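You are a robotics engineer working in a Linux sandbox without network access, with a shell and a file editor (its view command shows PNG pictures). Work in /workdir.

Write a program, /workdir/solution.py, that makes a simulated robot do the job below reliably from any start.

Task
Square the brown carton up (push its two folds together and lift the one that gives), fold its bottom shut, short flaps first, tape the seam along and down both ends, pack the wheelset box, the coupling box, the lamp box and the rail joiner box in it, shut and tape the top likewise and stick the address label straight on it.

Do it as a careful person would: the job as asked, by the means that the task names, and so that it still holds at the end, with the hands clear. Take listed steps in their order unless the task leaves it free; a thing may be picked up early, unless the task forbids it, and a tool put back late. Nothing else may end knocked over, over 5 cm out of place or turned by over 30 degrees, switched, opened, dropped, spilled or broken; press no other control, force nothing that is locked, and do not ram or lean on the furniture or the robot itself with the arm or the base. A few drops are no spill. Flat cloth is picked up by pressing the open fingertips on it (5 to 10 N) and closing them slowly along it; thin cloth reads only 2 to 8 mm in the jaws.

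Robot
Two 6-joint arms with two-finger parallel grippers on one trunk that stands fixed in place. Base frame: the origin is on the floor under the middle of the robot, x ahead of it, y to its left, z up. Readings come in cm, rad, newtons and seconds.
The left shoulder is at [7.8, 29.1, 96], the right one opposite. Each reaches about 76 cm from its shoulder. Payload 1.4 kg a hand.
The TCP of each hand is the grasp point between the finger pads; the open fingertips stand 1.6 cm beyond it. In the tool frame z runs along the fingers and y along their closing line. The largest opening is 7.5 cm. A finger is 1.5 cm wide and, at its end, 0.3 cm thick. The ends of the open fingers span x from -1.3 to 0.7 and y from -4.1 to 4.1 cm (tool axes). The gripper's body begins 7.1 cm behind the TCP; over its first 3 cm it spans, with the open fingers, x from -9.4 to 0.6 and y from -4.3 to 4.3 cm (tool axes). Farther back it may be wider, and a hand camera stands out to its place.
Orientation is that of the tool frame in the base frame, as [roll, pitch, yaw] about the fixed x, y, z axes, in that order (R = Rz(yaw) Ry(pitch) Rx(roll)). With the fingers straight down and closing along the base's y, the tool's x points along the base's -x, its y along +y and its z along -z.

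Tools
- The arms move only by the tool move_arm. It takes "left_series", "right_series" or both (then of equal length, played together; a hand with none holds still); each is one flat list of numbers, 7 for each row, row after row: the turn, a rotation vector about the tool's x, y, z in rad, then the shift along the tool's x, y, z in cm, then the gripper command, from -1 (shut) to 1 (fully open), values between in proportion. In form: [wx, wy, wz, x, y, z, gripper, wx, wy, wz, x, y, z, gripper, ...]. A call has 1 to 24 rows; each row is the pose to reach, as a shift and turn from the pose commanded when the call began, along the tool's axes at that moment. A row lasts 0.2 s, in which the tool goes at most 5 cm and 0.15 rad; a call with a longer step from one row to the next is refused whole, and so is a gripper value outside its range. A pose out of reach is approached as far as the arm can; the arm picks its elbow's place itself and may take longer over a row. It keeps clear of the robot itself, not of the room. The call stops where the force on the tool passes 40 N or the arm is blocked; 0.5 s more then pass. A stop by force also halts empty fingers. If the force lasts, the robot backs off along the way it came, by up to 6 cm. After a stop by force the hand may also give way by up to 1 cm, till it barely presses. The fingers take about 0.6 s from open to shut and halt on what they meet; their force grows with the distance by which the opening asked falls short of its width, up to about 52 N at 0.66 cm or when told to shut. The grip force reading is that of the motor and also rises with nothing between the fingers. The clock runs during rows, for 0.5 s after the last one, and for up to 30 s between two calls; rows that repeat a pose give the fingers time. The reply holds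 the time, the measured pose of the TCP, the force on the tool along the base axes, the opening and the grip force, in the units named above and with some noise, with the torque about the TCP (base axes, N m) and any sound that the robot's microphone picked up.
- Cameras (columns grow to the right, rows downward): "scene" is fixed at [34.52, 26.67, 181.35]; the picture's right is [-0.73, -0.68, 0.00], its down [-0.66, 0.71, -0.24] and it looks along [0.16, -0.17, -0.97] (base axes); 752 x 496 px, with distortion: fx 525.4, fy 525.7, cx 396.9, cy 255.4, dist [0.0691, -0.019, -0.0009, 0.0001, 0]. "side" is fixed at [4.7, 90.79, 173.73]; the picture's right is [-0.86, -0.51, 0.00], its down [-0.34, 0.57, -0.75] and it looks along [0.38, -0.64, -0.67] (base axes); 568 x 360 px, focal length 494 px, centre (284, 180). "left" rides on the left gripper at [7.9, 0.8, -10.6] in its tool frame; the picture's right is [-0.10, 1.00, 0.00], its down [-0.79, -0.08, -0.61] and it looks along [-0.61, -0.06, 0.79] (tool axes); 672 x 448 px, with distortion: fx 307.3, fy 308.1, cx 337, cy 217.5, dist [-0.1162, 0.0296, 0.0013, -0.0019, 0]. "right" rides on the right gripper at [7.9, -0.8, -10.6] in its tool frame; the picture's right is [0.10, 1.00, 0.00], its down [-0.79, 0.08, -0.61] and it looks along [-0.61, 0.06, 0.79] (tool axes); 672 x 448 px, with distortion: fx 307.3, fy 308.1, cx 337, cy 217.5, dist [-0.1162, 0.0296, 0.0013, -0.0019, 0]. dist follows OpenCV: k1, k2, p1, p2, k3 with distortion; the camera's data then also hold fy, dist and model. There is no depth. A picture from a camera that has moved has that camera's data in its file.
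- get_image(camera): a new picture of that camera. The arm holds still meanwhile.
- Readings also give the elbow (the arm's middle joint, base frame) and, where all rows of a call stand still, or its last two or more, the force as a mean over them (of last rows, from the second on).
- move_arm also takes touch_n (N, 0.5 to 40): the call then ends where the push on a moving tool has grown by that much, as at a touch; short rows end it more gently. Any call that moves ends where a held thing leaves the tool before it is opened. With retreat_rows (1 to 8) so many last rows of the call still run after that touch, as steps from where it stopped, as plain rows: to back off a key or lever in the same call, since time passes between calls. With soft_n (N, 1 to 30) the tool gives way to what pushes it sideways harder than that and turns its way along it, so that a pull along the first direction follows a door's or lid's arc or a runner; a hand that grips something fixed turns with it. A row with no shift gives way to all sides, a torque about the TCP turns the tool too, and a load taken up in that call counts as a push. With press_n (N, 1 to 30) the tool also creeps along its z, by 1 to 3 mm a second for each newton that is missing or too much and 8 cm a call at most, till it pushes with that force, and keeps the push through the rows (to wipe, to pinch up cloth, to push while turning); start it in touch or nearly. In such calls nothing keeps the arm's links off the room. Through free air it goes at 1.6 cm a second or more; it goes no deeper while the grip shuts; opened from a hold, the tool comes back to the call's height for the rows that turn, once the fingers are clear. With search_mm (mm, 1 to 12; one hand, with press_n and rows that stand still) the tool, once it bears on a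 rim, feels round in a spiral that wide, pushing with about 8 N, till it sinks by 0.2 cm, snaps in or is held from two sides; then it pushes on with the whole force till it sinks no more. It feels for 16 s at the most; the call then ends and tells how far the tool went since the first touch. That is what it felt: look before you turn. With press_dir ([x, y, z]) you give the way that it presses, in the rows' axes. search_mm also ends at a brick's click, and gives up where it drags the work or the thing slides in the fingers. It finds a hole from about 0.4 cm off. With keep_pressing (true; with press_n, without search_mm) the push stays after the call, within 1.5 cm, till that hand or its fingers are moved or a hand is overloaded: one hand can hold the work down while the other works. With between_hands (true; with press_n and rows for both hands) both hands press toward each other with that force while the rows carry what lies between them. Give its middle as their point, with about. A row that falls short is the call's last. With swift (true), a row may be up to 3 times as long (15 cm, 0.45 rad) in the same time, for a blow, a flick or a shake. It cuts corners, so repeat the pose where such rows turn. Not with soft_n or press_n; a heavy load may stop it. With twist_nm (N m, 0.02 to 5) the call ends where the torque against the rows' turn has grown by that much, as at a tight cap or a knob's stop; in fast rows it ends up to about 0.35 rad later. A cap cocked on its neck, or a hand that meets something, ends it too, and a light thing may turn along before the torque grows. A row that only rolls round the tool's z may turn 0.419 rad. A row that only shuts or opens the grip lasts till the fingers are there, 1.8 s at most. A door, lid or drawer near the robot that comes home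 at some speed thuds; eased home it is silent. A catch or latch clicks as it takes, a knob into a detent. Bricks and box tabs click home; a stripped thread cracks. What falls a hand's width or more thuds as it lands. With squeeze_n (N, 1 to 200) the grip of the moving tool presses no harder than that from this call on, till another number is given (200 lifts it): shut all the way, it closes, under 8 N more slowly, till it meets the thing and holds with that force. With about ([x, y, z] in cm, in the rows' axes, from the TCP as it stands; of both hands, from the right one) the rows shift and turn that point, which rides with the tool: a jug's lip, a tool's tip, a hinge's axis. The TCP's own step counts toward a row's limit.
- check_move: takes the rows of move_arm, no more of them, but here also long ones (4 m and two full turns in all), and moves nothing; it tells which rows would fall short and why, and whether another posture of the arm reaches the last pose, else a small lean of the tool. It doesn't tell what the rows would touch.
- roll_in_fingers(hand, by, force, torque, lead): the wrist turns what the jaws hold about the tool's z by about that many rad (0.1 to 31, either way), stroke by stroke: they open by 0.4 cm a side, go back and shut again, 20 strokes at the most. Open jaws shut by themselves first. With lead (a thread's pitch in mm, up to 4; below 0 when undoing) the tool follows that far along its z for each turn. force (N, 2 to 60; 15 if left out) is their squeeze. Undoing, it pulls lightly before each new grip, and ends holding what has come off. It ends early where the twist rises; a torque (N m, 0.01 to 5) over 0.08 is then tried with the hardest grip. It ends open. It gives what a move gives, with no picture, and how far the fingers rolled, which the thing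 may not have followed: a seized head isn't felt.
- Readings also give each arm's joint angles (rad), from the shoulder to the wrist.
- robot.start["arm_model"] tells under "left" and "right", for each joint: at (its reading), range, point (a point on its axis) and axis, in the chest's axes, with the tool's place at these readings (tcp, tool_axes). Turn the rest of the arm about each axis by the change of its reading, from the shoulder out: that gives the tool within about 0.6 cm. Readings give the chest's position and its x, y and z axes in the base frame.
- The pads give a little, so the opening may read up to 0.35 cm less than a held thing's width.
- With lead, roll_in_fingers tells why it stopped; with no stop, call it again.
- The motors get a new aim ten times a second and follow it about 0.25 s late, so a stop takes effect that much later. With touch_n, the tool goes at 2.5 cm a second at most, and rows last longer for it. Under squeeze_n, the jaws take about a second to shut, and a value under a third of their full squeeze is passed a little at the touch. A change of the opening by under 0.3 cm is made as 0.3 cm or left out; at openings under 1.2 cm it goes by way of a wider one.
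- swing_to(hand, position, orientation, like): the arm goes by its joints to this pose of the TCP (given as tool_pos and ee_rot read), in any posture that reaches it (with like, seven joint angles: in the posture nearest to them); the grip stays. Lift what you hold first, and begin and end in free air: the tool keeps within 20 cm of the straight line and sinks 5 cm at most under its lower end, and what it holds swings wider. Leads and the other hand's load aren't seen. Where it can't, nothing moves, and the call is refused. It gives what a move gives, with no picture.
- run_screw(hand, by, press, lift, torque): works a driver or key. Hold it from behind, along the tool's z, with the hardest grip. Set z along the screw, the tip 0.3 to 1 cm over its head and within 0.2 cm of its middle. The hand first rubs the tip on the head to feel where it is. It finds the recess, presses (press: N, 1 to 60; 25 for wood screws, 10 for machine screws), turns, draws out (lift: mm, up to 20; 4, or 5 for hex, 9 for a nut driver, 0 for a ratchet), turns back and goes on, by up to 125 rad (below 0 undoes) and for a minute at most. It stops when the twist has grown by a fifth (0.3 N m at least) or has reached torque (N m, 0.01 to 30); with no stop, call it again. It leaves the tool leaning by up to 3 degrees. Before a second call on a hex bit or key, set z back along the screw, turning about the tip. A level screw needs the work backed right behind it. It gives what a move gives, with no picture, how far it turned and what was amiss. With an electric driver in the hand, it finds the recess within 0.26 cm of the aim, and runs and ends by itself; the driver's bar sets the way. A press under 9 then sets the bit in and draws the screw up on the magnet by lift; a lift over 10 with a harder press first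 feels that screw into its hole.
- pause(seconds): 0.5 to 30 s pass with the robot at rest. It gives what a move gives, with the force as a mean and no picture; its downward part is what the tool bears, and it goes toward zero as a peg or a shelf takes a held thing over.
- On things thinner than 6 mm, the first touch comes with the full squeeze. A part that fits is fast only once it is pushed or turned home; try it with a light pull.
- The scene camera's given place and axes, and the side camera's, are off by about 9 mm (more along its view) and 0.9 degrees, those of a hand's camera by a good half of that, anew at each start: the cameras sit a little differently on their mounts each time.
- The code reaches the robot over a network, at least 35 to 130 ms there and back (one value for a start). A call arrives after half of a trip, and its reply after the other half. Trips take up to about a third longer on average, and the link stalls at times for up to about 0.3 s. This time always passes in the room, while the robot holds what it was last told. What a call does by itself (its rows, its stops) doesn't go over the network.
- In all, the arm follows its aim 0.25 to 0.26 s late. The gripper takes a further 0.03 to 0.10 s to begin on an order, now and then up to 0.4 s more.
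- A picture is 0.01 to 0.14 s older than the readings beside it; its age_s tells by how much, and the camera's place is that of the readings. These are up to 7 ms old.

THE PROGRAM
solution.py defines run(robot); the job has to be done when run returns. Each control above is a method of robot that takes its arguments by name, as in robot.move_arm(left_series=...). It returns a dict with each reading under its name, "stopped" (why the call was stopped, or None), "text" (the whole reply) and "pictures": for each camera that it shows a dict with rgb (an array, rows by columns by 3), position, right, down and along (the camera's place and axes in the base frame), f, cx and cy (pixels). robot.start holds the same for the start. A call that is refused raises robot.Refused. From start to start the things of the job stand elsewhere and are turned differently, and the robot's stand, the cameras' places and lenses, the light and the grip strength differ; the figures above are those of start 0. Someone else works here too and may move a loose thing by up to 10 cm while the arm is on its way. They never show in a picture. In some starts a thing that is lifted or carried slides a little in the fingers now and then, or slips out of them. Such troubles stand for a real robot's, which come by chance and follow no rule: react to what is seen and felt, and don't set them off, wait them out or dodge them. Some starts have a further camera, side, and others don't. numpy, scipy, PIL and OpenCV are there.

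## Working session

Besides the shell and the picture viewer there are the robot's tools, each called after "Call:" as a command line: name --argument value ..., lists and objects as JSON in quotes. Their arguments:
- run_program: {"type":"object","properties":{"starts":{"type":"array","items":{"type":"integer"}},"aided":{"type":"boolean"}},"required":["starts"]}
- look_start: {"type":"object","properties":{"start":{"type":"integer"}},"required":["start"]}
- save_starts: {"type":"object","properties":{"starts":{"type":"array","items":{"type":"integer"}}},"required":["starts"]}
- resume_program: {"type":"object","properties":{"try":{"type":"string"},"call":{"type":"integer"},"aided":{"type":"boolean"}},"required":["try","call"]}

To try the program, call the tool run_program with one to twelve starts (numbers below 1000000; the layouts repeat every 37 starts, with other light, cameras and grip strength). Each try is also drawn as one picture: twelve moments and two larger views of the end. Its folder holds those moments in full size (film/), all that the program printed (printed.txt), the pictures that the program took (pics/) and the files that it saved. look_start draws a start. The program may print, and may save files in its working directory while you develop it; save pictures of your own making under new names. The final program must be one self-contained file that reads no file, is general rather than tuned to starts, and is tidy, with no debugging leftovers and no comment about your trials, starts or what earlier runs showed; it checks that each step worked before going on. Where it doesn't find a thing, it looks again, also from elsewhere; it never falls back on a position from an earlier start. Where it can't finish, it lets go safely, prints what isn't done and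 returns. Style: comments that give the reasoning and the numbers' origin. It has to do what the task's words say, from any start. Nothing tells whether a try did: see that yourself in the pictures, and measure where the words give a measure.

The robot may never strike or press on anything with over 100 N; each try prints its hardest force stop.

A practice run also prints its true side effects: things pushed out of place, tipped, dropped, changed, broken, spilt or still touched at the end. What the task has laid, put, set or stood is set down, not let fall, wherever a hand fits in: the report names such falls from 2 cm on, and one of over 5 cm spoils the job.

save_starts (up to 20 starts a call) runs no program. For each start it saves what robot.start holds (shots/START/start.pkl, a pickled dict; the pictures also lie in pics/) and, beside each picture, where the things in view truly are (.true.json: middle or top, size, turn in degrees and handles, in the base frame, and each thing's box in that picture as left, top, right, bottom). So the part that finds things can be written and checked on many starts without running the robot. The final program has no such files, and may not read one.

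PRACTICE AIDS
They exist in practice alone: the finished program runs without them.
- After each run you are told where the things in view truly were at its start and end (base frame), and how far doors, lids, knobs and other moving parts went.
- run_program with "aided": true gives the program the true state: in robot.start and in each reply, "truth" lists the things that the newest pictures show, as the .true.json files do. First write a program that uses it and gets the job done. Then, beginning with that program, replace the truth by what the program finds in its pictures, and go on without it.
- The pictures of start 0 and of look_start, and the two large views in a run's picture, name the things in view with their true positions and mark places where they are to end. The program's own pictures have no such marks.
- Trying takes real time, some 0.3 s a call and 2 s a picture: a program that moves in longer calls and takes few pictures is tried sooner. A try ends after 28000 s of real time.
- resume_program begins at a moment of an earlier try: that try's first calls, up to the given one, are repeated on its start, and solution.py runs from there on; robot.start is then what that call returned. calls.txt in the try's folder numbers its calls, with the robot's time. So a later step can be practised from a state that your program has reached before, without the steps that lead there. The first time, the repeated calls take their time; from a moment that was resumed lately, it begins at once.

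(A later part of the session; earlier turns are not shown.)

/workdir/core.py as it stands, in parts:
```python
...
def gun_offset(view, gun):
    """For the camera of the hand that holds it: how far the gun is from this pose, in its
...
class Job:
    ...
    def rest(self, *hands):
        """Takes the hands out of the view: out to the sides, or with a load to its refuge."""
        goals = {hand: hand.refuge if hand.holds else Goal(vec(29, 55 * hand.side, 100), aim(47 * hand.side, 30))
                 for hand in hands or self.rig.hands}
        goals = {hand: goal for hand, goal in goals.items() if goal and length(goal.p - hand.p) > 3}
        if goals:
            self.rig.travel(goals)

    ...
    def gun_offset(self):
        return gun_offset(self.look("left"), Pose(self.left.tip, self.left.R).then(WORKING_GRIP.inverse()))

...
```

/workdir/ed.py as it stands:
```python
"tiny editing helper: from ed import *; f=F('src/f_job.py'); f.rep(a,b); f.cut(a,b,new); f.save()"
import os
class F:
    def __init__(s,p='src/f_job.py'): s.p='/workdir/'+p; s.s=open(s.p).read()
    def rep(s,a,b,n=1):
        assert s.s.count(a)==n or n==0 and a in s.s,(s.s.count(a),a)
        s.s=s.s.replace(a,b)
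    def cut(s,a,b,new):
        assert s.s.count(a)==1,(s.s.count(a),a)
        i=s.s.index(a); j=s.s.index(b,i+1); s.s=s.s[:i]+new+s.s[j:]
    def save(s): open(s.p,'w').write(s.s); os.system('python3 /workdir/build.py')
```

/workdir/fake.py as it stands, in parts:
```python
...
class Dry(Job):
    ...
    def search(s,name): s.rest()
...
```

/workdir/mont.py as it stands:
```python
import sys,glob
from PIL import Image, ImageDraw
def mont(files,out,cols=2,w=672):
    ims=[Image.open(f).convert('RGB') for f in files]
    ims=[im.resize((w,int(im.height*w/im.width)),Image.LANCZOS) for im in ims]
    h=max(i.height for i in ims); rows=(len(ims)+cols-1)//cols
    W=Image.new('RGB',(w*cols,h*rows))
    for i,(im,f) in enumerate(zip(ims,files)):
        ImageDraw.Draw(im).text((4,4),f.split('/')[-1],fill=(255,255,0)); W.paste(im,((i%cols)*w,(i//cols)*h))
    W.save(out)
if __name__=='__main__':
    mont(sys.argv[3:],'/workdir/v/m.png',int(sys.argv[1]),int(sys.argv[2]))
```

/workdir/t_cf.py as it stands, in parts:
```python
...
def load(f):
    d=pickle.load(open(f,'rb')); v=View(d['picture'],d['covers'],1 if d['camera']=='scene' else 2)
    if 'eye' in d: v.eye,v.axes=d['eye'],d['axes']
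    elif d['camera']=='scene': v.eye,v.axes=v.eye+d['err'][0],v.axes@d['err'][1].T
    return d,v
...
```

```bash
cd /workdir && cat src/b_arm.py && cat fake.py && cat dev.py
```

```text
# ---------------------------------------------------------------------------------------
# The arm: joints, give, bulk and routes. A hand's pose is that of its fingertips.
# ---------------------------------------------------------------------------------------

TIP = 1.6   # from the TCP to the fingertips

# From robot.start["arm_model"]: a turret, three joints in its plane, a sideways joint, a roll.
TURRET = vec(6, 30, 96)
SHOULDER_OFFSET, UPPER_ARM, ELBOW_OFFSET, FOREARM, WRIST_LINK = 2.0, 26.4, 6.0, 24.5, 7.4
WRIST_TO_TIP = vec(4.4, 0, 16.63 + TIP)
LOWEST = vec(-2.583, -1.536, 0.035, -1.536, 0.035, -2.059)
HIGHEST = vec(3.019, 2.059, 3.054, 1.536, 3.107, 2.059)
HOME = vec(0, 0.473, 1.62, 1.052, 1.571, 0)
# N cm per rad, from how far each joint reads off its command under a known push.
STIFFNESS = vec(25000, 25000, 25000, 1150, 1150, 1100)
# About how many cm the hand moves for a rad of each joint.
LEVERS = vec(45, 45, 35, 24, 18, 10)
LINK_RADIUS = 4.2


class Arm:
    """Side is +1 for left. The errors are each joint's true angle when it reads nought, and
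    then how far the TCP is from its reading at the home posture, which is next to nothing."""

    def __init__(self, side, errors=np.zeros(9)):
        self.side, self.zero, self.turret = side, errors[:6], TURRET * (1, side, 1)
        tips, axes, _ = self.forward(np.array([HOME - self.zero, HOME]))
        read, true = tips - TIP * axes[..., 2]
        self.turret = self.turret + read - true + errors[6:]

    def forward(self, joints):
        """Fingertips, tool axes and points along the forearm and wrist."""
        q = np.moveaxis(joints + self.zero, -1, 0)[..., None]
        out = X * np.cos(q[0]) - Y * np.sin(q[0])
        sideways = X * np.sin(q[0]) + Y * np.cos(q[0])

        def link(from_upright):
            return out * np.sin(from_upright) + Z * np.cos(from_upright)

        forearm, last = q[1] + q[2], q[1] + q[2] + q[3]
        elbow = (self.turret + SHOULDER_OFFSET * out + UPPER_ARM * link(q[1])
                 + ELBOW_OFFSET * link(forearm - np.pi / 2))
        bend = elbow + FOREARM * link(forearm)
        wrist = bend + WRIST_LINK * link(last)
        z = link(last) * np.sin(q[4]) - sideways * np.cos(q[4])
        unrolled = link(last + np.pi / 2)
        x = unrolled * np.cos(q[5]) - np.cross(z, unrolled) * np.sin(q[5])
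        R = np.stack([x, np.cross(z, x), z], -1)
        # The last two points stand for the motor that sticks out on the back of the wrist.
        links = [elbow + (bend - elbow) * share for share in (0, 0.25, 0.5, 0.75, 1)]
        links += [wrist, wrist - 5.5 * unrolled, (bend + wrist) / 2 - 5 * unrolled]
        return wrist + R @ WRIST_TO_TIP, R, np.stack(links, -2)

    def inverse(self, tip, R):
        """Joint angles for a pose, and how many rad of room are left (below zero: out of reach)."""
        x, z = R[..., 0], R[..., 2]
        wrist = tip - R @ WRIST_TO_TIP - self.turret
        azimuth = np.arctan2(wrist[..., 1], wrist[..., 0])
        c, s = np.cos(azimuth), np.sin(azimuth)
        last = np.arctan2(z[..., 0] * c + z[..., 1] * s, z[..., 2])
        sideways = np.arccos(np.clip(z[..., 0] * s - z[..., 1] * c, -1, 1))
        out = np.hypot(wrist[..., 0], wrist[..., 1]) - SHOULDER_OFFSET - WRIST_LINK * np.sin(last)
        up = wrist[..., 2] - WRIST_LINK * np.cos(last)
        span, lower = np.hypot(out, up), np.hypot(ELBOW_OFFSET, FOREARM)
        bend = np.arccos(np.clip((span**2 - UPPER_ARM**2 - lower**2) / (2 * UPPER_ARM * lower), -1, 1))
        shoulder = np.arctan2(out, up) - np.arctan2(lower * np.sin(bend), UPPER_ARM + lower * np.cos(bend))
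        elbow = bend + np.arctan2(ELBOW_OFFSET, FOREARM)
        unrolled = np.stack([np.cos(last) * c, np.cos(last) * s, -np.sin(last)], -1)
        roll = np.arctan2((np.cross(x, unrolled) * z).sum(-1), (x * unrolled).sum(-1))
        pitch = fold_angle(last - shoulder - elbow, 2 * np.pi)
        joints = np.stack([-azimuth, shoulder, elbow, pitch, sideways, roll], -1) - self.zero
        room = np.minimum(joints - LOWEST, HIGHEST - joints).min(-1)
        # The arm is stretched at 51.6 cm; the last centimetre is of no use.
        return joints, np.minimum(room, (50.5 - span) * 0.08)

    def brace(self, joints, loads):
        """The angles to command so that the soft joints, bent by the loads, come to the
        given ones. A load is a point in the tool's axes and the force that acts on it."""
        tips, axes, _ = self.forward(np.vstack([joints, joints + 1e-4 * np.eye(6)]))
        work = sum((tips + axes @ point) @ force for point, force in loads)
        return joints - (work[1:] - work[0]) / 1e-4 / STIFFNESS

    def carry(self, view, joints, mount):
        """A view of the hand's camera, put where this arm and the error of its mount have it."""
        (read_tip, read_R, _), (tip, R, _) = Arm(self.side).forward(joints), self.forward(joints)
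        eye = tip + R @ ((view.eye - read_tip) @ read_R + mount[:3])
        return view.moved(np.append(eye - view.eye, rotvec(R @ turn(mount[3:]) @ read_R.T)))

    def bulk(self, joints, gap, cargo=()):
        """The arm as balls: their middles and radii. Cargo is rows of x, y, z, radius."""
        tip, R, links = self.forward(joints)
        balls = np.vstack([np.pad(hand_points(gap), ((0, 0), (0, 1))), np.reshape(cargo, (-1, 4))])
        middles = tip[..., None, :] + np.einsum("...ij,kj->...ki", R, balls[:, :3])
        return (np.concatenate([middles, links], -2),
                np.append(balls[:, 3], [LINK_RADIUS] * links.shape[-2]))


def hand_points(gap):
    """Points on the outside of a hand that is open by gap, in its axes."""
    points = []
    for back in (0, 1.5, 3, 5, 7, 8.6):
        # A finger is a plate: one edge straight, one slanted, thicker toward its root.
        thick, slanted = 0.3 + 0.22 * back, -1.3 - 0.94 * back
        for x, y in ((0.7, thick), ((0.7 + slanted) / 2, thick), (slanted, 0.3 * thick)):
            points += [(x, gap / 2 + y, -back), (x, -gap / 2 - y, -back)]
    points += [(x, y, z) for x in (0.6, -4.4, -9.4) for y in (-4.3, 0, 4.3) for z in (-8.7, -11.7)]
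    points += [(x, y, z) for x in (7, 10.5) for y in (-2.3, 2.3) for z in (-11.3, -15)]   # camera
    points += [(3, 0, -13), (5, 0, -13)]                                                  # its stalk
    points += [(-4.4 + 3.3 * cos(a), 3.3 * sin(a), z) for a in range(0, 360, 60)          # motor
               for z in (-15, -19, -22)]
    return np.array(points)


def air_between(balls, others):
    """The least gap between two lots of balls; the first may be given for many postures."""
    (middles, radii), (other_middles, other_radii) = balls, others
    return (length(middles[..., None, :] - other_middles) - radii[:, None] - other_radii).min((-2, -1))


def find_route(start, goal, shape, blocks, other, margin):
    """Joint postures from start to goal that keep shape(joints) a margin from the blocks and
    the other arm's balls, or None. Two trees of free moves grow till they meet."""
    def clearances(joints):
        middles, radii = shape(joints)
        to_blocks = (distances(middles, blocks) - radii[:, None]).min(1)
        return np.column_stack([to_blocks, air_between((middles, radii), other) - 1.5]), middles

    end_gaps, end_middles = clearances(np.array([start, goal]))

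    def walk(a, b):
        """The free part of the move from a to b, and whether that is all of it."""
        count = int(np.abs((b - a) * LEVERS).sum() / 2) + 1
        joints = a + (b - a) * np.arange(1, count + 1)[:, None] / count
        gaps, middles = clearances(joints)
        # Near an end that is closer to something than the margin, the need starts from
        # what that end has and grows with the distance from it.
        away = length(middles[:, None] - end_middles).max(-1)
        free = (gaps >= np.minimum(margin, (end_gaps - 0.25 + margin * away[..., None] / 12).min(1))).all(1)
        return joints[:count if free.all() else free.argmin()], free.all()

    def grow(tree, target):
        branch = min(tree, key=lambda b: np.abs((b[-1] - target) * LEVERS).sum())
        joints, arrived = walk(branch[-1], target)
        if len(joints):
            branch = branch + [joints[-1]]
            tree.append(branch)
        return branch, arrived

    if walk(start, goal)[1]:
        return [start, goal]
    chance = np.random.default_rng(0)
    # Stay in front of the trunk, with the elbow up.
    low = np.min([start, goal, np.maximum(LOWEST + 0.06, (-1.3, -0.8, 0, -2, 0, -3))], 0)
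    high = np.max([start, goal, np.minimum(HIGHEST - 0.06, (1.3, 1.5, 2.6, 2, 4, 3))], 0)
    trees = [[start]], [[goal]]
    for attempt in range(400):
        mine, theirs = trees[attempt % 2], trees[1 - attempt % 2]
        stride = chance.normal(size=6) * chance.choice([3, 8]) / LEVERS
        near, _ = grow(mine, np.clip(mine[chance.integers(len(mine))][-1] + stride, low, high))
        far, met = grow(theirs, near[-1])
        if met:
            break
    else:
        return None
    route = (near + far[-2::-1])[::-1 if attempt % 2 else 1]
    for _ in range(40):   # cut the detours
        i, j = sorted(chance.integers(len(route) - 1, size=2))
        a, b = (route[k] + (route[k + 1] - route[k]) * chance.random() for k in (i, j))
        if i < j and walk(a, b)[1]:
            route = route[:i + 1] + [a, b] + route[j + 1:]
    return route
"""Dry run: ideal arms, truth for sight, no contacts. Finds reach and route troubles."""
import sys, time, core, util, traceback, warnings; warnings.simplefilter("ignore")
from core import *
np.set_printoptions(precision=1,suppress=True,linewidth=200)
class Fake:
    def __init__(s,st): s.start=st; s.r=dict(st); s.n=0; s.rows=0; s.worst=(9,)
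    def pause(s,seconds): return s.r
    def move_arm(s,**kw):
        s.n+=1; r=s.r; r['text']='heard: rip, rip, rip, rip, rip, snap'; r['stopped']=None
        who=[f.name for f in traceback.extract_stack() if f.name not in('send','move','go','move_arm','<module>','shift')][-1]
        for h,side in(('left',1),('right',-1)):
            if h+'_series' not in kw: continue
            rows=np.reshape(kw[h+'_series'],(-1,7)); p0=vec(*r[h+'_tool_pos']); R0=Rotation.from_euler('xyz',r[h+'_ee_rot']).as_matrix(); s.rows+=len(rows)
            assert length(np.diff(rows[:,3:6],axis=0,prepend=0)).max()<5
            for w in rows:
                p,R=p0+R0@w[3:6],R0@turn(w[:3]); q,m=Arm(side).inverse(p+1.6*R[:,2],R)
                k=np.minimum(q-LOWEST,HIGHEST-q)
                s.worst=min(s.worst,(round(float(m),2),h[0],'D' if k.min()>m+1e-6 else 'J%d'%(k.argmin()+1),who))
                if rig:
                    hd=rig[0].left if side>0 else rig[0].right; mid,rad=Arm(side).bulk(q,3.75*(w[6]+1))
                    if 'trunk' in rig[0].obstacles: s.body=min(s.body,(round(float((distances(mid,rig[0].obstacles['trunk'])-rad[:,None]).min()),1),h[0],who))
            r[h+'_tool_pos']=p; r[h+'_ee_rot']=Rotation.from_matrix(R).as_euler('xyz'); r[h+'_gripper_width']=3.75*(w[6]+1)
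        B=[Arm(sd).bulk(Arm(sd).inverse(vec(*r[h+'_tool_pos'])+1.6*(R:=Rotation.from_euler('xyz',r[h+'_ee_rot']).as_matrix())[:,2],R)[0],r[h+'_gripper_width']) for h,sd in(('left',1),('right',-1))]
        s.arms=min(s.arms,(round(float((length(B[0][0][:,None]-B[1][0])-B[0][1][:,None]-B[1][1]).min()),1),who))
        return r
rig=[]
class Dry(Job):
    def look(s,camera='scene'): return View(s.robot.start['pictures']['scene'])
    def calibrate(s,scene):
        for poses in SHOWING: s.rig.travel({hand: Goal(vec(x, y, 93), aim(azimuth, 68, 90 * hand.side), gap=0) for hand, (x, y, azimuth) in zip(s.rig.hands, poses)})
        for poses in LOOKING: s.rig.travel({hand: Goal(vec(*pose[:3]), aim(*pose[3:]), gap=WIDE) for hand, pose in zip(s.rig.hands, poses)})
    def spot(s,view,name,guesses,reach,swing):
        if name in s.places: return True
        shape=s.shape(name); s.note(name,max((view.find(shape,g,reach,swing) for g in guesses),key=lambda f:f[1])[0]); return True
    def search(s,name): s.rest()
    def reach_for(s,name,goals_of,camera): s.rig.travel(goals_of(s.places[name])); s.what=name; return s.places[name]
    def see_carton(s,*a): s.rest()
    def approach(s,goals_of): s.rig.travel(goals_of(s.carton.place)); s.what='flap'; return s.carton.place
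def feel(s,goals,**k): s.move({h:[g] for h,g in goals.items()}); return 0
Rig.feel=feel; g0=Rig.grip; c0=Rig.choose
def grip(s,hand,gap,**k):
    g0(s,hand,gap,**k)
    if gap==0: hand.width=BOXES[job.what][1][1] if job.what in BOXES else 2.2 if job.what=='gun' else .27
def choose(s,hand,styles,goals_of,without=()):
    st=c0(s,hand,styles,goals_of,without); e=s.ease(hand,goals_of(st),without)
    if e<.5 and not any(f.name=='<lambda>' for f in traceback.extract_stack()[-5:-1]): notes.append('%s:%s ease %.1f'%(traceback.extract_stack()[-2].name,hand.name[0],e))
    return st
Carton.mended=lambda s,v:s; Rig.grip=grip; Rig.choose=choose
core.Hand.command_for=lambda s,goal:(goal.p-goal.R@s.point,goal.R)
for n in map(int,sys.argv[1:]):
    r=Fake(util.load(n)); job=Dry(r); t0=time.time(); notes=[]; rig[:]=[job.rig]
    for k,(name,step) in enumerate(job.steps()):
        r.worst=r.body=r.arms=(9,)
        try: step()
        except Snag as e: notes.append(f'FAIL {name}: {e} {[f.name+str(f.lineno) for f in traceback.extract_tb(e.__traceback__)[1:4]]}'); break
        if r.worst[0]<.03: notes.append(f'[{k}]{r.worst}')
        if r.body[0]<.5: notes.append(f'[{k}]body{r.body}')
        if r.arms[0]<2: notes.append(f'[{k}]arms{r.arms}')
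    print(n,'calls',r.n,'rows',r.rows,'%.0fs'%(time.time()-t0),*notes,flush=True)
"""Development harness: checkpoints, truth comparison, optional truth override."""
import os, sys, pickle, time, traceback, numpy as np
import core
from core import *
np.set_printoptions(precision=1,suppress=True,linewidth=200)
class Tap:
    "counts calls, keeps the newest truth"
    def __init__(s,robot): s.r=robot; s.start=robot.start; s.n=0; s.T={}; s.fresh={}; s.t=robot.start.get('t',0); s.last=robot.start; s.take(robot.start)
    def take(s,r):
        t=r.get('truth')
        if t is not None:
            things={x['name'].replace('brown carton ',''):x for x in (t.get('things',[]) if isinstance(t,dict) else t)}
            s.T.update(things); s.fresh=things
        if 'left_tool_pos' in r: s.last=r; s.t=r['t']
    def __getattr__(s,k):
        f=getattr(s.r,k)
        if k=='Refused': return f
        def call(**kw):
            r=f(**kw); s.n+=1; s.take(r)
            if k=='get_image': s.pic=r['pictures'][kw['camera']]
            else:
                odd=[l[:110] for l in r['text'].split('\n') if not l.startswith(('t:','left_','right_','chest','heard: rip','heard: snap','stops so far')) and 'joints allow' not in l and l.strip()]
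                if odd: print('   !!',s.n,odd)
            return r
        return call
def true_carton(T,like):
    "Carton from the listed parts, in the attitude of `like`"
    ang=lambda n:T[n]['now'] if n in T else None
    th=next((T[n]['now'] for n in('left wall','right wall') if n in T),None)
    if th is None: th=180-T['back wall']['now'] if 'back wall' in T else 90
    u,v,w=Y,Z,X; d=-u*cos(th)+v*sin(th); P=[];W=[]
    mids={'front':-d*MID_X,'back':d*MID_X,'left':u*MID_Y,'right':-u*MID_Y}
    for k,m in mids.items():
        n='brown carton' if k=='front' else k+' wall'
        if n in T: P.append(m); W.append(T[n]['centre'])
        for e,sg in(('bottom',-1),('top',1)):
            n=f'{k} {e} flap'
            if n in T: P.append(m+w*sg*(4.6 if k in('front','back') else 4.25)); W.append(T[n]['pivot'])
    if len(P)<3: return None
    P,W=np.array(P),np.array(W,float); R=Rotation.align_vectors(W-W.mean(0),P-P.mean(0))[0].as_matrix(); c=W.mean(0)-R@P.mean(0)
    yaw=bearing(R@u)-90; Q=rz(yaw); own=Q@ry(-90) if like.lying else Q
    e='top' if like.foot_shut else 'bottom'; sg=1 if e=='top' else -1
    tilt=np.degrees(np.arccos(np.clip((R@w*sg)@own[:,2],-1,1))); bk=(R@v)@own[:,0]>0
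    f=lambda k,old:T.get(f'{k} {e} flap',{'now':np.nan})['now']
    return Carton(Place(c,yaw),like.lying,like.foot_shut,(th-90)*(1 if bk else -1),f('front' if bk else 'back',like.near),f('back' if bk else 'front',like.far),f('left',like.left),f('right',like.right)),tilt
def brief(c): return '%s %.0f s%.0f n%.0f f%.0f l%.0f r%.0f'%(c.place.p,c.place.yaw,*c[3:8])
TRUE={'board':'spares board','label':'address label','gun':'red tape gun','flat carton':'brown carton'}
class Dev(Job):
    override=False; verbose=True
    def look(s,camera='scene'):
        v=super().look(camera); r=s.robot
        pickle.dump(dict(n=r.n,camera=camera,picture=r.pic,truth=r.fresh,covers=v.covers,eye=v.eye,axes=v.axes,errors=s.errors,joints={h.name:h.joints for h in s.rig.hands},carton=s.carton,places=dict(s.places),stage=getattr(s,'stage',''),by=traceback.extract_stack()[-2].name,
                         hands={h.name:(h.tip,h.R,h.width) for h in s.rig.hands}),open('look_%03d.pkl'%r.n,'wb'))
        return v
    def calibrate(s,scene):
        super().calibrate(scene); T=s.robot.T; E=[]
        for k,p in s.places.items():
            t=T.get(TRUE.get(k,k))
            if t: E.append((p.p-(t['handles'][0] if k=='gun' else t['centre']))[:2])
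        print('## calibrated: things off',np.mean(E,0),'sd',np.std(E,0),'zeros',*[np.degrees(s.errors[h][:6]).round().astype(int) for h in('left','right')])
    def gun_offset(s):
        r=super().gun_offset(); print('    gun offset',r[0].round(2).tolist(),'%.2f'%r[1]); return r
    def drag_gun(s,gun): r=super().drag_gun(gun); print('## drag',s.robot.n,r); return r
    def topple_gun(s,gun): r=super().topple_gun(gun); print('## topple',s.robot.n,r); return r
    def hold_gun(s,grip):
        if traceback.extract_stack()[-2].name=='carry_gun': print('## carry',s.robot.n,'grip',grip.p,grip.R[:,2],'width',s.left.width)
        super().hold_gun(grip)
    def clear_hands(s): print('   snag at call',s.robot.n); super().clear_hands()
    def note(s,name,place):
        super().note(name,place); t=s.robot.fresh.get(TRUE.get(name,name))
        if t and s.verbose and traceback.extract_stack()[-2].name=='spot':
            p=t['handles'][0] if name=='gun' else t['centre']; print('   ',name,place.p[:2],round(place.yaw),'err',(place.p-p)[:2])
    def see_carton(s,*unknown):
        like=s.carton
        try: super().see_carton(*unknown); like=s.carton
        except Snag as e:
            if not s.override: raise
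            print('   VISION',e)
        t=true_carton(s.robot.fresh,like)
        if t:
            print('   ',s.robot.n,'true',brief(t[0]),'tilt %.0f'%t[1],'| err',(s.carton.place.p-t[0].place.p)[:2],'%.0f'%(s.carton.place.yaw-t[0].place.yaw),*['%s%+.0f'%(k[0],getattr(s.carton,k)-getattr(t[0],k)) for k in unknown])
            if s.override:
                if t[1]>12: raise Snag('wrong attitude')
                if s.carton.place.differs(t[0].grounded().place,.8,3): s.note_carton(s.carton._replace(place=t[0].place))
                s.note_carton(s.carton._replace(**{k:getattr(t[0],k) for k in unknown if np.isfinite(getattr(t[0],k))}))
LOG=[]
def _send(rig,goals,_orig=Rig.send,**kw):
    h0=Counter(rig.heard)
    try: return _orig(rig,goals,**kw)
    finally:
        tap=rig.robot
        if isinstance(tap,Tap):
            by=[f for f in traceback.extract_stack()[:-1] if f.name not in('move','go','shift','grip','follow','fold','stroke','squeeze','settle')]
            rec=dict(n=tap.n,by=f'{by[-1].name}:{by[-1].lineno}',heard=dict(rig.heard-h0),T=dict(tap.fresh),t=tap.t,carton=getattr(rig,'job',None) and rig.job.carton,
                hands={h.name[0]:dict(goal=goals[h][-1] if h in goals else None,p=h.p,R=h.R,tip=h.tip,cmd=h.command,w=h.width,F=vec(*tap.last[h.name+'_ft_force'])) for h in rig.hands})
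            with open('trace.pkl','ab') as f: pickle.dump(rec,f)
Rig.send=_send
def key(r): return np.r_[r['t']*.2,r['left_tool_pos'],r['right_tool_pos']]
class Log:
    "everything goes to log.txt; only snags reach the tool's reply"
    def __init__(s): s.f=open('log.txt','w'); s.out=sys.stdout; s.line=''; s.stage=''
    def write(s,t):
        s.f.write(t); s.f.flush(); s.line+=t
        while '\n' in s.line:
            l,s.line=s.line.split('\n',1)
            if l.startswith('['): s.stage=l.split(']')[0]+']'
            if l.startswith(('Once','FAILED','end','While','##')): s.out.write(s.stage+' '+l.replace('Once more, since ','')[:220]+'\n')
    def flush(s): pass
def go(robot,*a,**k):
    sys.stdout=log=Log()
    try: go_(robot,*a,**k)
    finally: sys.stdout=log.out
def go_(robot,cls=Dev,until=None,first=None):
    tap=Tap(robot); job=cls(tap); k0=0; t0=time.time()
    if robot.start['t']>0:
        f=min(os.listdir('/workdir/ck'),key=lambda f:length(vec(*map(float,f[:-4].split('_')))-key(robot.start))-1e-10*(os.path.getmtime('/workdir/ck/'+f)-1.79e9))
        k0,tap.n,d=pickle.load(open('/workdir/ck/'+f,'rb')); d['robot']=d['rig'].robot=tap; job.__dict__.update(d)
    job.rig.job=job; JOB[:]=[job]
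    for h in job.rig.hands:
        if not hasattr(h,'holds'): h.take(None,(),None)
    for k,(name,step) in enumerate(job.steps()):
        if k<k0: continue
        if k==until: break
        if k>k0:
            job.rig.pause(.5); job.rig.robot=job.rig.job=None; d={a:b for a,b in job.__dict__.items() if a!='robot'}
            pickle.dump((k,tap.n,d),open('/workdir/ck/'+'_'.join('%.2f'%x for x in key(tap.last))+'.pkl','wb')); job.rig.robot=tap; job.rig.job=job
        print(f'[{k}] call {tap.n} t{tap.t:.0f} {name}'); job.stage=name
        try: job.attempt(step) if hasattr(job,'attempt') else step()
        except Exception as e:
            print('FAILED at call',tap.n,repr(e),[f'{f.name}:{f.lineno}' for f in traceback.extract_tb(e.__traceback__)[1:]])
            if hasattr(job,'give_up'): job.give_up()
            traceback.print_exc(file=sys.stdout); job.look(); job.look('left'); job.look('right')
            t=job.carton and true_carton(tap.T,job.carton)
            if t: print('true',brief(t[0]),t[1])
            break
    print('end call',tap.n,'t',tap.t,'real %.0f s'%(time.time()-t0))
def att(g): return '%s ypr %s'%(g.at(GUN_MIDDLE),Rotation.from_matrix(g.R).as_euler('ZYX',degrees=True).round().astype(int))
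def _gun_note(f):
    def g(views,*a,**k):
        r=f(views,*a,**k)
        fr=[x for x in traceback.extract_stack() if x.name in('fetch_gun','carry_gun')]
        if fr and traceback.extract_stack()[-2].name!='find_gun' and r[0] is not None:
            from t_rect import true_gun
            T=JOB[0].robot.fresh.get('red tape gun') or JOB[0].robot.T.get('red tape gun'); t=Pose(*true_gun(T))
            print('## %s %d: ev %.0f'%(f.__name__,JOB[0].robot.n,r[1]),att(r[0]),'| true',att(t),'off %.1f cm %.0f deg'%(length(t.at(GUN_MIDDLE)-r[0].at(GUN_MIDDLE)),np.degrees(length(rotvec(t.R.T@r[0].R)))))
        return r
    return g
JOB=[]
core.find_gun=_gun_note(core.find_gun)
```

```bash
cd /workdir && ls shots/3 shots/3/pics && python3 - <<'E'
import json,glob
for n in (3,9):
    f=glob.glob(f'shots/{n}/pics/*scene*.true.json')[0]
    d=json.load(open(f))
    for t in (d['things'] if isinstance(d,dict) else d):
        print(n,{k:v for k,v in t.items() if k not in('box',)})
E
```

```text
shots/3:
pics
start.pkl

shots/3/pics:
000_left.json
000_left.png
000_left.true.json
000_right.json
000_right.png
000_right.true.json
000_scene.json
000_scene.png
000_scene.true.json
000_side.json
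000_side.png
000_side.true.json
3 {'name': 'brown carton', 'centre': [44.9, 33.0, 80.2], 'size': [21.0, 9.1, 0.4], 'yaw': -79.0, 'tilt': 0, 'foot_top_z': [80.0, 80.3]}
3 {'name': 'wheelset box', 'centre': [70.1, -20.5, 83.1], 'size': [7.0, 4.0, 3.4], 'yaw': 165.0, 'tilt': 0, 'foot_top_z': [81.4, 84.8]}
3 {'name': 'brown carton inside', 'top': [41.0, 32.2, 87.6], 'size': [19.8, 13.3], 'yaw': -79.0}
3 {'name': 'coupling box', 'centre': [72.7, -11.5, 82.6], 'size': [6.2, 4.2, 2.4], 'yaw': 167.0, 'tilt': 0, 'foot_top_z': [81.4, 83.8]}
3 {'name': 'lamp box', 'centre': [60.2, -17.8, 82.8], 'size': [7.2, 3.6, 2.8], 'yaw': 163.0, 'tilt': 0, 'foot_top_z': [81.4, 84.2]}
3 {'name': 'rail joiner box', 'centre': [62.9, -8.8, 82.7], 'size': [5.2, 3.6, 2.6], 'yaw': 163.0, 'tilt': 0, 'foot_top_z': [81.4, 84.0]}
3 {'name': 'address label', 'centre': [50.1, -10.1, 88.9], 'size': [7.6, 11.4, 0.0], 'yaw': 75.0, 'tilt': 0, 'foot_top_z': [88.8, 89.0]}
3 {'name': 'label feeder', 'centre': [47.6, -9.4, 85.1], 'size': [12.0, 11.8, 7.5], 'yaw': 75.0, 'tilt': 0, 'foot_top_z': [81.4, 88.9]}
3 {'name': 'brown carton back bottom flap', 'centre': [39.6, 17.1, 81.1], 'handles': [[37.4, 13.2, 81.1]], 'moves': 'turns', 'axis': [0.2, -0.98, 0.0], 'pivot': [43.2, 17.9, 81.1], 'now': 0.0, 'shut_open': [90.0, 0.0]}
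3 {'name': 'brown carton front bottom flap', 'centre': [36.8, 31.3, 80.2], 'handles': [[33.3, 34.1, 80.2]], 'moves': 'turns', 'axis': [-0.2, 0.98, 0.0], 'pivot': [40.4, 32.1, 80.2], 'now': 0.0, 'shut_open': [90.0, 0.0]}
3 {'name': 'spares board', 'centre': [60.8, -13.0, 80.7], 'size': [19.0, 42.0, 1.4], 'yaw': 75.0, 'tilt': 0, 'foot_top_z': [80.0, 81.4]}
3 {'name': 'brown carton left bottom flap', 'centre': [36.5, 34.6, 80.8], 'handles': [[34.2, 31.8, 80.9]], 'moves': 'turns', 'axis': [0.2, -0.98, 0.03], 'pivot': [40.1, 35.3, 80.8], 'now': 0.0, 'shut_open': [90.0, 0.0]}
3 {'name': 'brown carton back wall', 'centre': [47.7, 18.7, 81.1], 'moves': 'turns', 'axis': [-0.98, -0.2, 0.0], 'pivot': [49.7, 8.4, 80.9], 'now': 178.0, 'shut_open': [90.0, 0.0]}
3 {'name': 'brown carton left wall', 'centre': [44.2, 36.2, 80.8], 'moves': 'turns', 'axis': [-0.98, -0.2, 0.0], 'pivot': [45.6, 29.0, 80.9], 'now': 2.0, 'shut_open': [90.0, 0.0]}
3 {'name': 'brown carton back top flap', 'centre': [55.8, 20.4, 81.1], 'handles': [[58.6, 20.9, 81.1]], 'moves': 'turns', 'axis': [-0.2, 0.98, 0.0], 'pivot': [52.2, 19.6, 81.1], 'now': 0.0, 'shut_open': [90.0, 0.0]}
3 {'name': 'brown carton front top flap', 'centre': [53.0, 34.6, 80.2], 'handles': [[55.7, 35.1, 80.2]], 'moves': 'turns', 'axis': [0.2, -0.98, 0.0], 'pivot': [49.3, 33.8, 80.2], 'now': 0.0, 'shut_open': [90.0, 0.0]}
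9 {'name': 'wheelset box', 'centre': [68.4, -24.8, 83.1], 'size': [7.0, 4.0, 3.4], 'yaw': 168.0, 'tilt': 0, 'foot_top_z': [81.4, 84.8]}
9 {'name': 'brown carton inside', 'top': [44.6, 31.4, 87.6], 'size': [19.8, 13.3], 'yaw': -92.0}
9 {'name': 'coupling box', 'centre': [70.5, -15.6, 82.6], 'size': [6.2, 4.2, 2.4], 'yaw': 170.0, 'tilt': 0, 'foot_top_z': [81.4, 83.8]}
9 {'name': 'lamp box', 'centre': [58.4, -22.6, 82.8], 'size': [7.2, 3.6, 2.8], 'yaw': 166.0, 'tilt': 0, 'foot_top_z': [81.4, 84.2]}
9 {'name': 'rail joiner box', 'centre': [60.6, -13.5, 82.7], 'size': [5.2, 3.6, 2.6], 'yaw': 166.0, 'tilt': 0, 'foot_top_z': [81.4, 84.0]}
9 {'name': 'address label', 'centre': [47.9, -15.4, 88.9], 'size': [7.6, 11.4, 0.0], 'yaw': 78.0, 'tilt': 0, 'foot_top_z': [88.8, 89.0]}
9 {'name': 'label feeder', 'centre': [45.4, -14.9, 85.1], 'size': [12.0, 11.8, 7.5], 'yaw': 78.0, 'tilt': 0, 'foot_top_z': [81.4, 88.9]}
9 {'name': 'spares board', 'centre': [58.7, -17.8, 80.7], 'size': [19.0, 42.0, 1.4], 'yaw': 78.0, 'tilt': 0, 'foot_top_z': [80.0, 81.4]}
9 {'name': 'brown carton back bottom flap', 'centre': [39.9, 17.0, 81.1], 'handles': [[37.0, 13.7, 81.1]], 'moves': 'turns', 'axis': [-0.03, -1.0, 0.0], 'pivot': [43.6, 16.9, 81.1], 'now': 0.0, 'shut_open': [90.0, 0.0]}
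9 {'name': 'brown carton front bottom flap', 'centre': [40.3, 31.5, 80.2], 'handles': [[37.6, 35.0, 80.2]], 'moves': 'turns', 'axis': [0.03, 1.0, 0.0], 'pivot': [44.0, 31.4, 80.2], 'now': 0.0, 'shut_open': [90.0, 0.0]}
9 {'name': 'brown carton left bottom flap', 'centre': [40.8, 34.8, 80.8], 'handles': [[37.9, 32.5, 80.9]], 'moves': 'turns', 'axis': [-0.03, -1.0, 0.03], 'pivot': [44.5, 34.7, 80.8], 'now': 0.0, 'shut_open': [90.0, 0.0]}
9 {'name': 'brown carton back wall', 'centre': [48.2, 16.8, 81.1], 'moves': 'turns', 'axis': [-1.0, 0.03, 0.0], 'pivot': [47.9, 6.3, 80.9], 'now': 178.0, 'shut_open': [90.0, 0.0]}
9 {'name': 'brown carton left wall', 'centre': [48.7, 34.5, 80.8], 'moves': 'turns', 'axis': [-1.0, 0.03, 0.0], 'pivot': [48.5, 27.3, 80.9], 'now': 2.0, 'shut_open': [90.0, 0.0]}
9 {'name': 'brown carton back top flap', 'centre': [56.4, 16.6, 81.1], 'handles': [[59.3, 16.5, 81.1]], 'moves': 'turns', 'axis': [0.03, 1.0, 0.0], 'pivot': [52.7, 16.7, 81.1], 'now': 0.0, 'shut_open': [90.0, 0.0]}
9 {'name': 'brown carton front top flap', 'centre': [56.8, 31.0, 80.2], 'handles': [[59.7, 31.0, 80.2]], 'moves': 'turns', 'axis': [-0.03, -1.0, 0.0], 'pivot': [53.1, 31.2, 80.2], 'now': 0.0, 'shut_open': [90.0, 0.0]}
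9 {'name': 'brown carton left top flap', 'centre': [56.5, 34.3, 80.8], 'handles': [[59.4, 34.2, 80.8]], 'moves': 'turns', 'axis': [0.03, 1.0, -0.03], 'pivot': [52.8, 34.4, 80.8], 'now': 0.0, 'shut_open': [90.0, 0.0]}
```

```bash
cd /workdir && python3 mont.py 2 900 shots/3/pics/000_scene.png shots/9/pics/000_scene.png shots/3/pics/000_right.png shots/9/pics/000_right.png && echo ok
```

```text
ok
```

View /workdir/v/m.png

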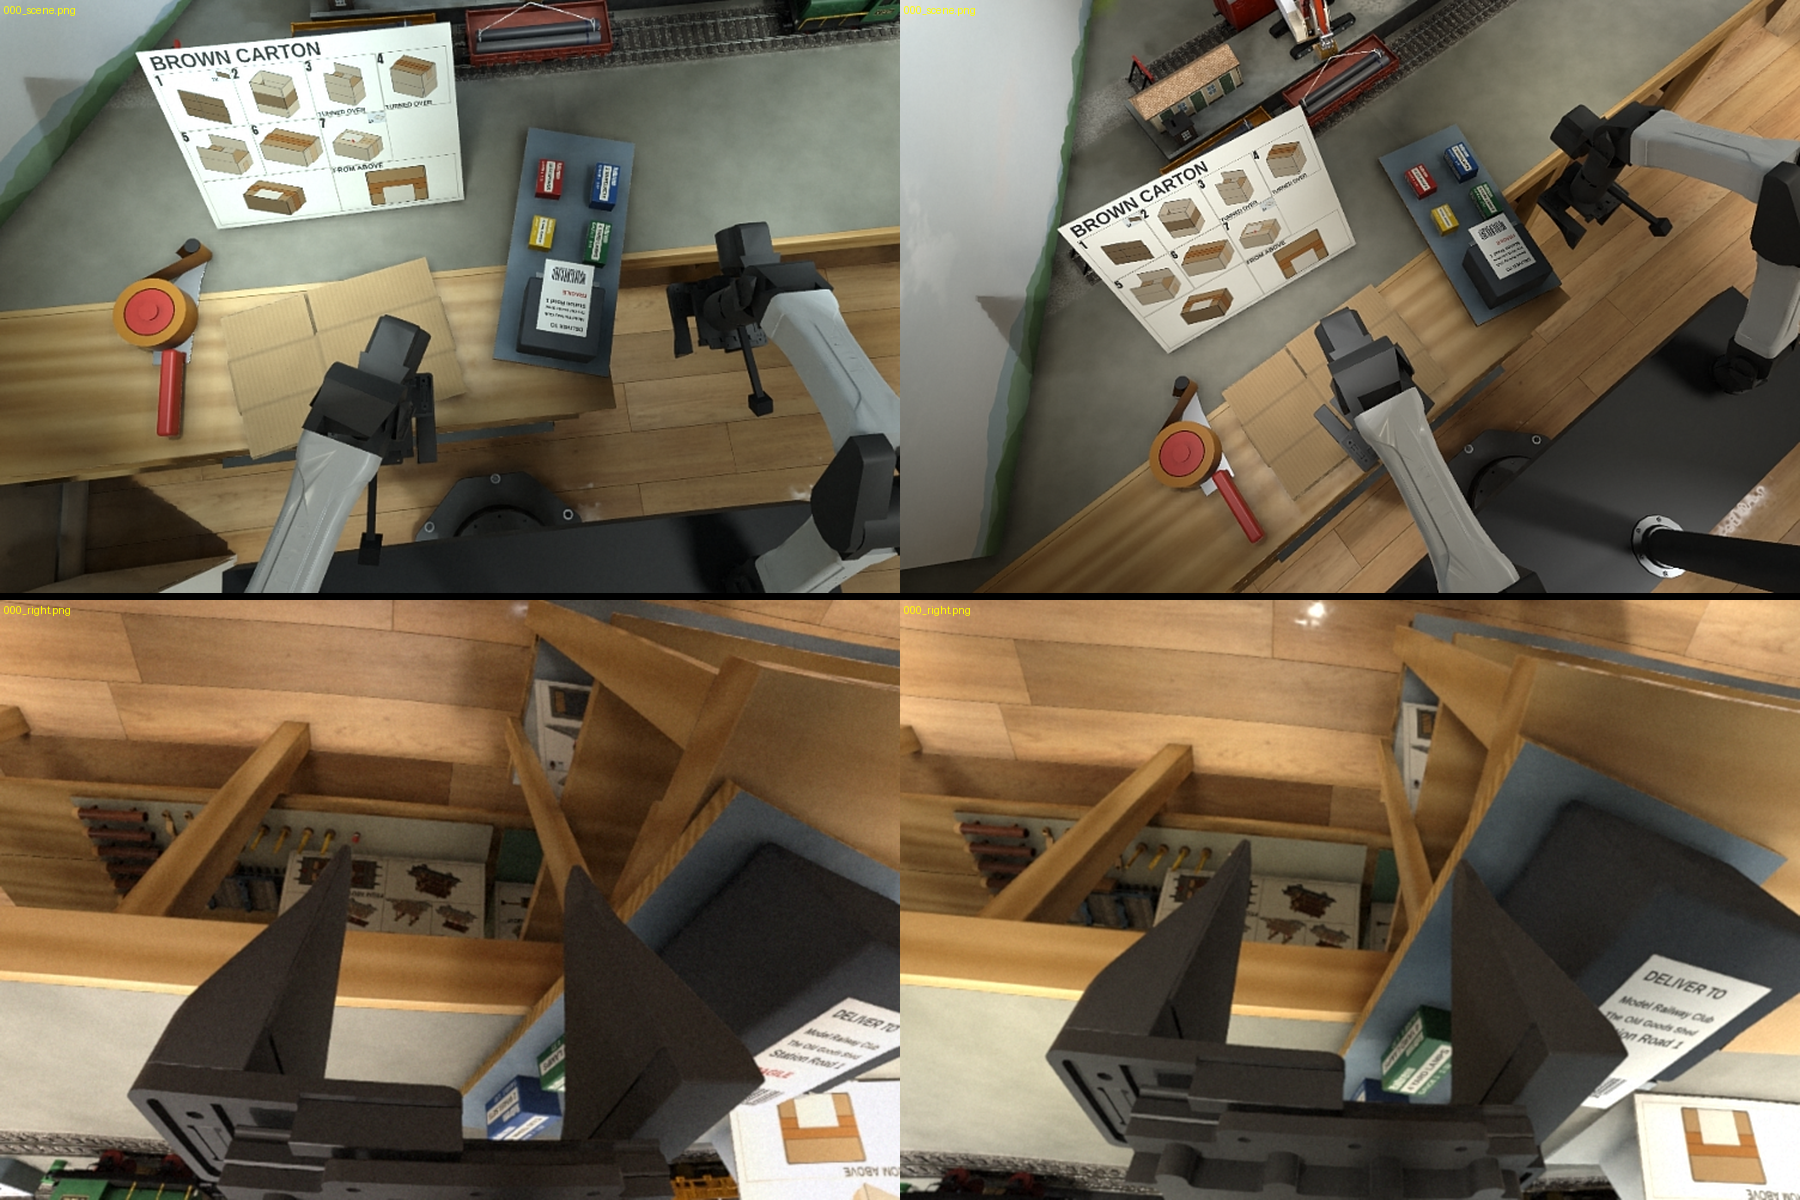

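```bash
cd /workdir && python3 - <<'E'
from ed import *
f=F('fake.py')
f.rep("    def search(s,name): s.rest()\n","    def search(s,name): s.rest()\n    def gun_offset(s): return np.zeros(3),1\n")
f.save()
E
(time python3 fake.py 3 9) 2>&1 | tail -8; grep -n "def label_shape" -A28 src/d_vision.py
```

```text
3 calls 209 rows 2401 34s easiest:l ease 0.0 easiest:r ease -1.0 carry:l ease 0.4 carry:r ease -0.0 FAIL pack the coupling box: there is no way for the right hand to [72. -8. 87.] ['pack2383', 'hand_over2470', 'reach_for37']
9 calls 352 rows 3834 54s easiest:r ease -0.0 [9](-0.02, 'r', 'D', 'try_travel') easiest:r ease 0.1 carry:l ease 0.4 carry:r ease -0.9 roll_flap:r ease -0.2 roll_flap:r ease -0.4 lay_strip:r ease -0.6 stick_label:r ease -11.6 FAIL stick the label on: there is no way for the right hand to [ 55. -18.  89.] ['stick_label2518', 'reach_for37', 'travel548']

real	1m28.383s
user	1m27.718s
sys	0m0.840s
288:def label_shape(on_feeder):
289-    """The label about its middle, the overhanging end toward -x."""
290-    shape = Shape()
291-    x, y = LABEL[0] / 2, LABEL[1] / 2
292-    shape.outline([vec(x, y, 0), vec(x, -y, 0), vec(-x, -y, 0), vec(-x, y, 0)], spacing=0.4)
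293-    shape.paint("white", np.linspace(0.4 - x, x - 0.4, 9), (0.4 - y, y - 0.4), 0)
294-    if on_feeder:
295-        shape.paint("dark", np.linspace(-2, 7.5, 6), (-5, 5), 0)
296-        shape.paint("dark", (6.6, 7.7), np.linspace(-4, 4, 5), 0)
297-    return shape
298-
299-
300-def flat_shape():
301-    """The flat carton about the middle of its lower long wall; from above only the left
302-    and the back wall show, with their flaps and the slots between them."""
303-    shape = Shape()
304-    left, crease, right = HALF_Y, HALF_Y - 2 * HALF_X, -HALF_Y - 2 * HALF_X
305-    shape.outline([vec(OPEN, left, 0.9), vec(OPEN, right, 0.9),
306-                   vec(-OPEN, right, 0.9), vec(-OPEN, left, 0.9)])
307-    shape.edge(vec(-OPEN, crease, 1.2), vec(OPEN, crease, 1.2))
308-    for x in (-LONG_HINGE, LONG_HINGE):
309-        shape.edge(vec(x, left, 1.2), vec(x, right, 1.2), spacing=2)
310-    shape.paint("slot", np.outer((-1, 1), np.linspace(5.2, 11.2, 8)).ravel(), crease, 1.0)
311-    shape.paint("card", np.linspace(1 - OPEN, OPEN - 1, 8), np.linspace(right + 1, left - 1, 10), 1.0)
312-    return shape
313-
314-
315-def fingertip_shape(hand, view):
316-    """The outline of the last 3 cm of the shut fingers, drawn at the height of their tips."""
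```

```bash
cd /workdir && python3 - <<'E'
import json,glob,numpy as np
for n in range(37):
    f=glob.glob(f'shots/{n}/pics/*scene*.true.json')[0]
    d=json.load(open(f)); T={t['name']:t for t in (d['things'] if isinstance(d,dict) else d)}
    g=lambda k:T[k]['centre'][:2] if k in T else None
    print(n,'board',g('spares board'),T['spares board']['yaw'],'feeder',g('label feeder'),'carton',g('brown carton'),'W',g('wheelset box'),'C',g('coupling box'),'L',g('lamp box'),'J',g('rail joiner box'))
E
```

```text
0 board [62.0, -12.9] -92.0 feeder None carton [48.3, 27.5] W [51.1, -7.7] C [50.7, -17.1] L [61.4, -8.1] J [60.8, -17.4]
1 board [51.0, -17.5] -90.0 feeder [64.6, -17.5] carton [43.0, 20.5] W [40.0, -12.7] C [39.9, -22.1] L [50.3, -12.7] J [50.0, -22.1]
2 board [56.7, -17.7] -92.0 feeder [70.3, -18.1] carton [50.9, 20.3] W [45.9, -12.6] C [45.5, -22.0] L [56.2, -12.9] J [55.6, -22.3]
3 board [60.8, -13.0] 75.0 feeder [47.6, -9.4] carton [44.9, 33.0] W [70.1, -20.5] C [72.7, -11.5] L [60.2, -17.8] J [62.9, -8.8]Traceback (most recent call last):
  File "<stdin>", line 6, in <module>
KeyError: 'spares board'
```

```bash
cd /workdir && python3 - <<'E'
import json,glob,numpy as np
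for n in range(37):
    T={}
    for f in glob.glob(f'shots/{n}/pics/*.true.json'):
        d=json.load(open(f)); T.update({t['name']:t for t in (d['things'] if isinstance(d,dict) else d)})
    g=lambda k:T[k]['centre'][:2] if k in T else None
    print(n,'board',g('spares board'),T.get('spares board',{}).get('yaw'),'feeder',g('label feeder'),'carton',g('brown carton'),'W',g('wheelset box'),'C',g('coupling box'),'L',g('lamp box'),'J',g('rail joiner box'))
E
```

```text
0 board [62.0, -12.9] -92.0 feeder None carton [48.3, 27.5] W [51.1, -7.7] C [50.7, -17.1] L [61.4, -8.1] J [60.8, -17.4]
1 board [51.0, -17.5] -90.0 feeder [64.6, -17.5] carton [43.0, 20.5] W [40.0, -12.7] C [39.9, -22.1] L [50.3, -12.7] J [50.0, -22.1]
2 board [56.7, -17.7] -92.0 feeder [70.3, -18.1] carton [50.9, 20.3] W [45.9, -12.6] C [45.5, -22.0] L [56.2, -12.9] J [55.6, -22.3]
3 board [60.8, -13.0] 75.0 feeder [47.6, -9.4] carton [44.9, 33.0] W [70.1, -20.5] C [72.7, -11.5] L [60.2, -17.8] J [62.9, -8.8]
4 board None None feeder None carton [49.7, 16.8] W [50.0, -17.7] C [49.9, -27.1] L [60.3, -17.7] J [60.0, -27.1]
5 board [51.0, -27.5] -90.0 feeder None carton [43.0, 7.3] W [40.0, -22.7] C [39.9, -32.1] L [50.3, -22.7] J [50.0, -32.1]
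6 board [56.0, -17.5] -90.0 feeder [69.6, -17.5] carton [48.5, 18.4] W [45.0, -12.7] C [44.9, -22.1] L [55.3, -12.7] J [55.0, -22.1]
7 board None None feeder None carton [52.4, 20.8] W [51.7, -17.9] C [51.6, -27.3] L [62.0, -17.9] J [61.7, -27.3]
8 board None None feeder None carton [50.4, 17.5] W [50.0, -17.7] C [49.9, -27.1] L [60.3, -17.7] J [60.0, -27.1]
9 board [58.7, -17.8] 78.0 feeder [45.4, -14.9] carton None W [68.4, -24.8] C [70.5, -15.6] L [58.4, -22.6] J [60.6, -13.5]
10 board [63.4, -12.5] -91.0 feeder None carton [48.4, 25.7] W [52.4, -7.5] C [52.2, -16.9] L [62.7, -7.6] J [62.3, -17.0]
11 board None None feeder None carton [48.0, 15.5] W [45.0, -17.7] C [44.9, -27.1] L [55.3, -17.7] J [55.0, -27.1]
12 board None None feeder None carton [49.0, 14.6] W [50.0, -17.7] C [49.9, -27.1] L [60.3, -17.7] J [60.0, -27.1]
13 board [56.0, -17.5] -90.0 feeder [69.6, -17.5] carton [46.4, 23.3] W [45.0, -12.7] C [44.9, -22.1] L [55.3, -12.7] J [55.0, -22.1]
14 board [57.6, -12.3] -89.0 feeder None carton None W [46.5, -7.6] C [46.6, -17.0] L [56.8, -7.5] J [56.7, -16.9]
15 board [56.0, -17.5] -90.0 feeder [69.6, -17.5] carton None W [45.0, -12.7] C [44.9, -22.1] L [55.3, -12.7] J [55.0, -22.1]
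16 board [56.0, -12.5] -90.0 feeder [69.6, -12.5] carton [48.7, 25.3] W [45.0, -7.7] C [44.9, -17.1] L [55.3, -7.7] J [55.0, -17.1]
17 board None None feeder None carton [47.0, 18.9] W [45.0, -12.7] C [44.9, -22.1] L [55.3, -12.7] J [55.0, -22.1]
18 board [56.0, -12.5] -90.0 feeder None carton None W [45.0, -7.7] C [44.9, -17.1] L [55.3, -7.7] J [55.0, -17.1]
19 board [63.5, -18.0] -107.0 feeder [76.5, -22.0] carton [51.4, 27.1] W [54.4, -10.2] C [51.6, -19.1] L [64.3, -13.2] J [61.2, -22.1]
20 board None None feeder None carton [45.2, 13.0] W [46.0, -22.9] C [45.4, -32.3] L [56.3, -23.4] J [55.5, -32.8]
21 board [62.2, -8.2] -93.0 feeder None carton [51.7, 28.0] W [51.5, -2.9] C [50.9, -12.2] L [61.8, -3.4] J [61.0, -12.8]
22 board None None feeder None carton [48.1, 21.7] W [47.7, -13.0] C [47.5, -22.4] L [58.0, -13.1] J [57.6, -22.5]
23 board [56.0, -12.5] -90.0 feeder [69.6, -12.5] carton None W [45.0, -7.7] C [44.9, -17.1] L [55.3, -7.7] J [55.0, -17.1]
24 board None None feeder None carton None W [40.0, -22.7] C [39.9, -32.1] L [50.3, -22.7] J [50.0, -32.1]
25 board None None feeder None carton [50.3, 10.7] W [52.0, -22.9] C [51.9, -32.3] L [62.3, -23.0] J [62.0, -32.4]
26 board [56.0, -27.5] -90.0 feeder None carton None W [45.0, -22.7] C [44.9, -32.1] L [55.3, -22.7] J [55.0, -32.1]
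27 board [56.0, -17.5] -90.0 feeder [69.6, -17.5] carton [49.9, 22.5] W [45.0, -12.7] C [44.9, -22.1] L [55.3, -12.7] J [55.0, -22.1]
28 board [61.0, -12.5] -90.0 feeder None carton [48.7, 25.8] W [50.0, -7.7] C [49.9, -17.1] L [60.3, -7.7] J [60.0, -17.1]
29 board None None feeder None carton [50.0, 12.7] W [45.0, -17.7] C [44.9, -27.1] L [55.3, -17.7] J [55.0, -27.1]
30 board None None feeder None carton [45.5, 17.5] W [40.0, -12.7] C [39.9, -22.1] L [50.3, -12.7] J [50.0, -22.1]
31 board [56.0, -17.5] -90.0 feeder [69.6, -17.5] carton [48.0, 20.5] W [45.0, -12.7] C [44.9, -22.1] L [55.3, -12.7] J [55.0, -22.1]
32 board None None feeder None carton [43.0, 15.5] W [40.0, -17.7] C [39.9, -27.1] L [50.3, -17.7] J [50.0, -27.1]
33 board [56.0, -12.5] -90.0 feeder None carton [48.0, 25.5] W [45.0, -7.7] C [44.9, -17.1] L [55.3, -7.7] J [55.0, -17.1]
34 board None None feeder None carton [48.0, 20.5] W [45.0, -12.7] C [44.9, -22.1] L [55.3, -12.7] J [55.0, -22.1]
35 board None None feeder None carton [43.0, 15.5] W [40.0, -17.7] C [39.9, -27.1] L [50.3, -17.7] J [50.0, -27.1]
36 board [56.0, -12.5] -90.0 feeder [69.6, -12.5] carton None W [45.0, -7.7] C [44.9, -17.1] L [55.3, -7.7] J [55.0, -17.1]
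```

```bash
cd /workdir && python3 - <<'E'
from PIL import Image
a=Image.open('shots/3/pics/000_scene.png').crop((400,100,560,340)).resize((640,960),Image.LANCZOS)
b=Image.open('shots/3/pics/000_side.png'); print(b.size)
c=Image.open('shots/1/pics/000_right.png')
W=Image.new('RGB',(1800,960)); W.paste(a,(0,0)); W.paste(b.resize((1136,720),Image.LANCZOS).crop((0,0,1136,510)),(650,0)); W.paste(c,(650,512)); W.save('v/m.png')
E
```

```text
(568, 360)
```

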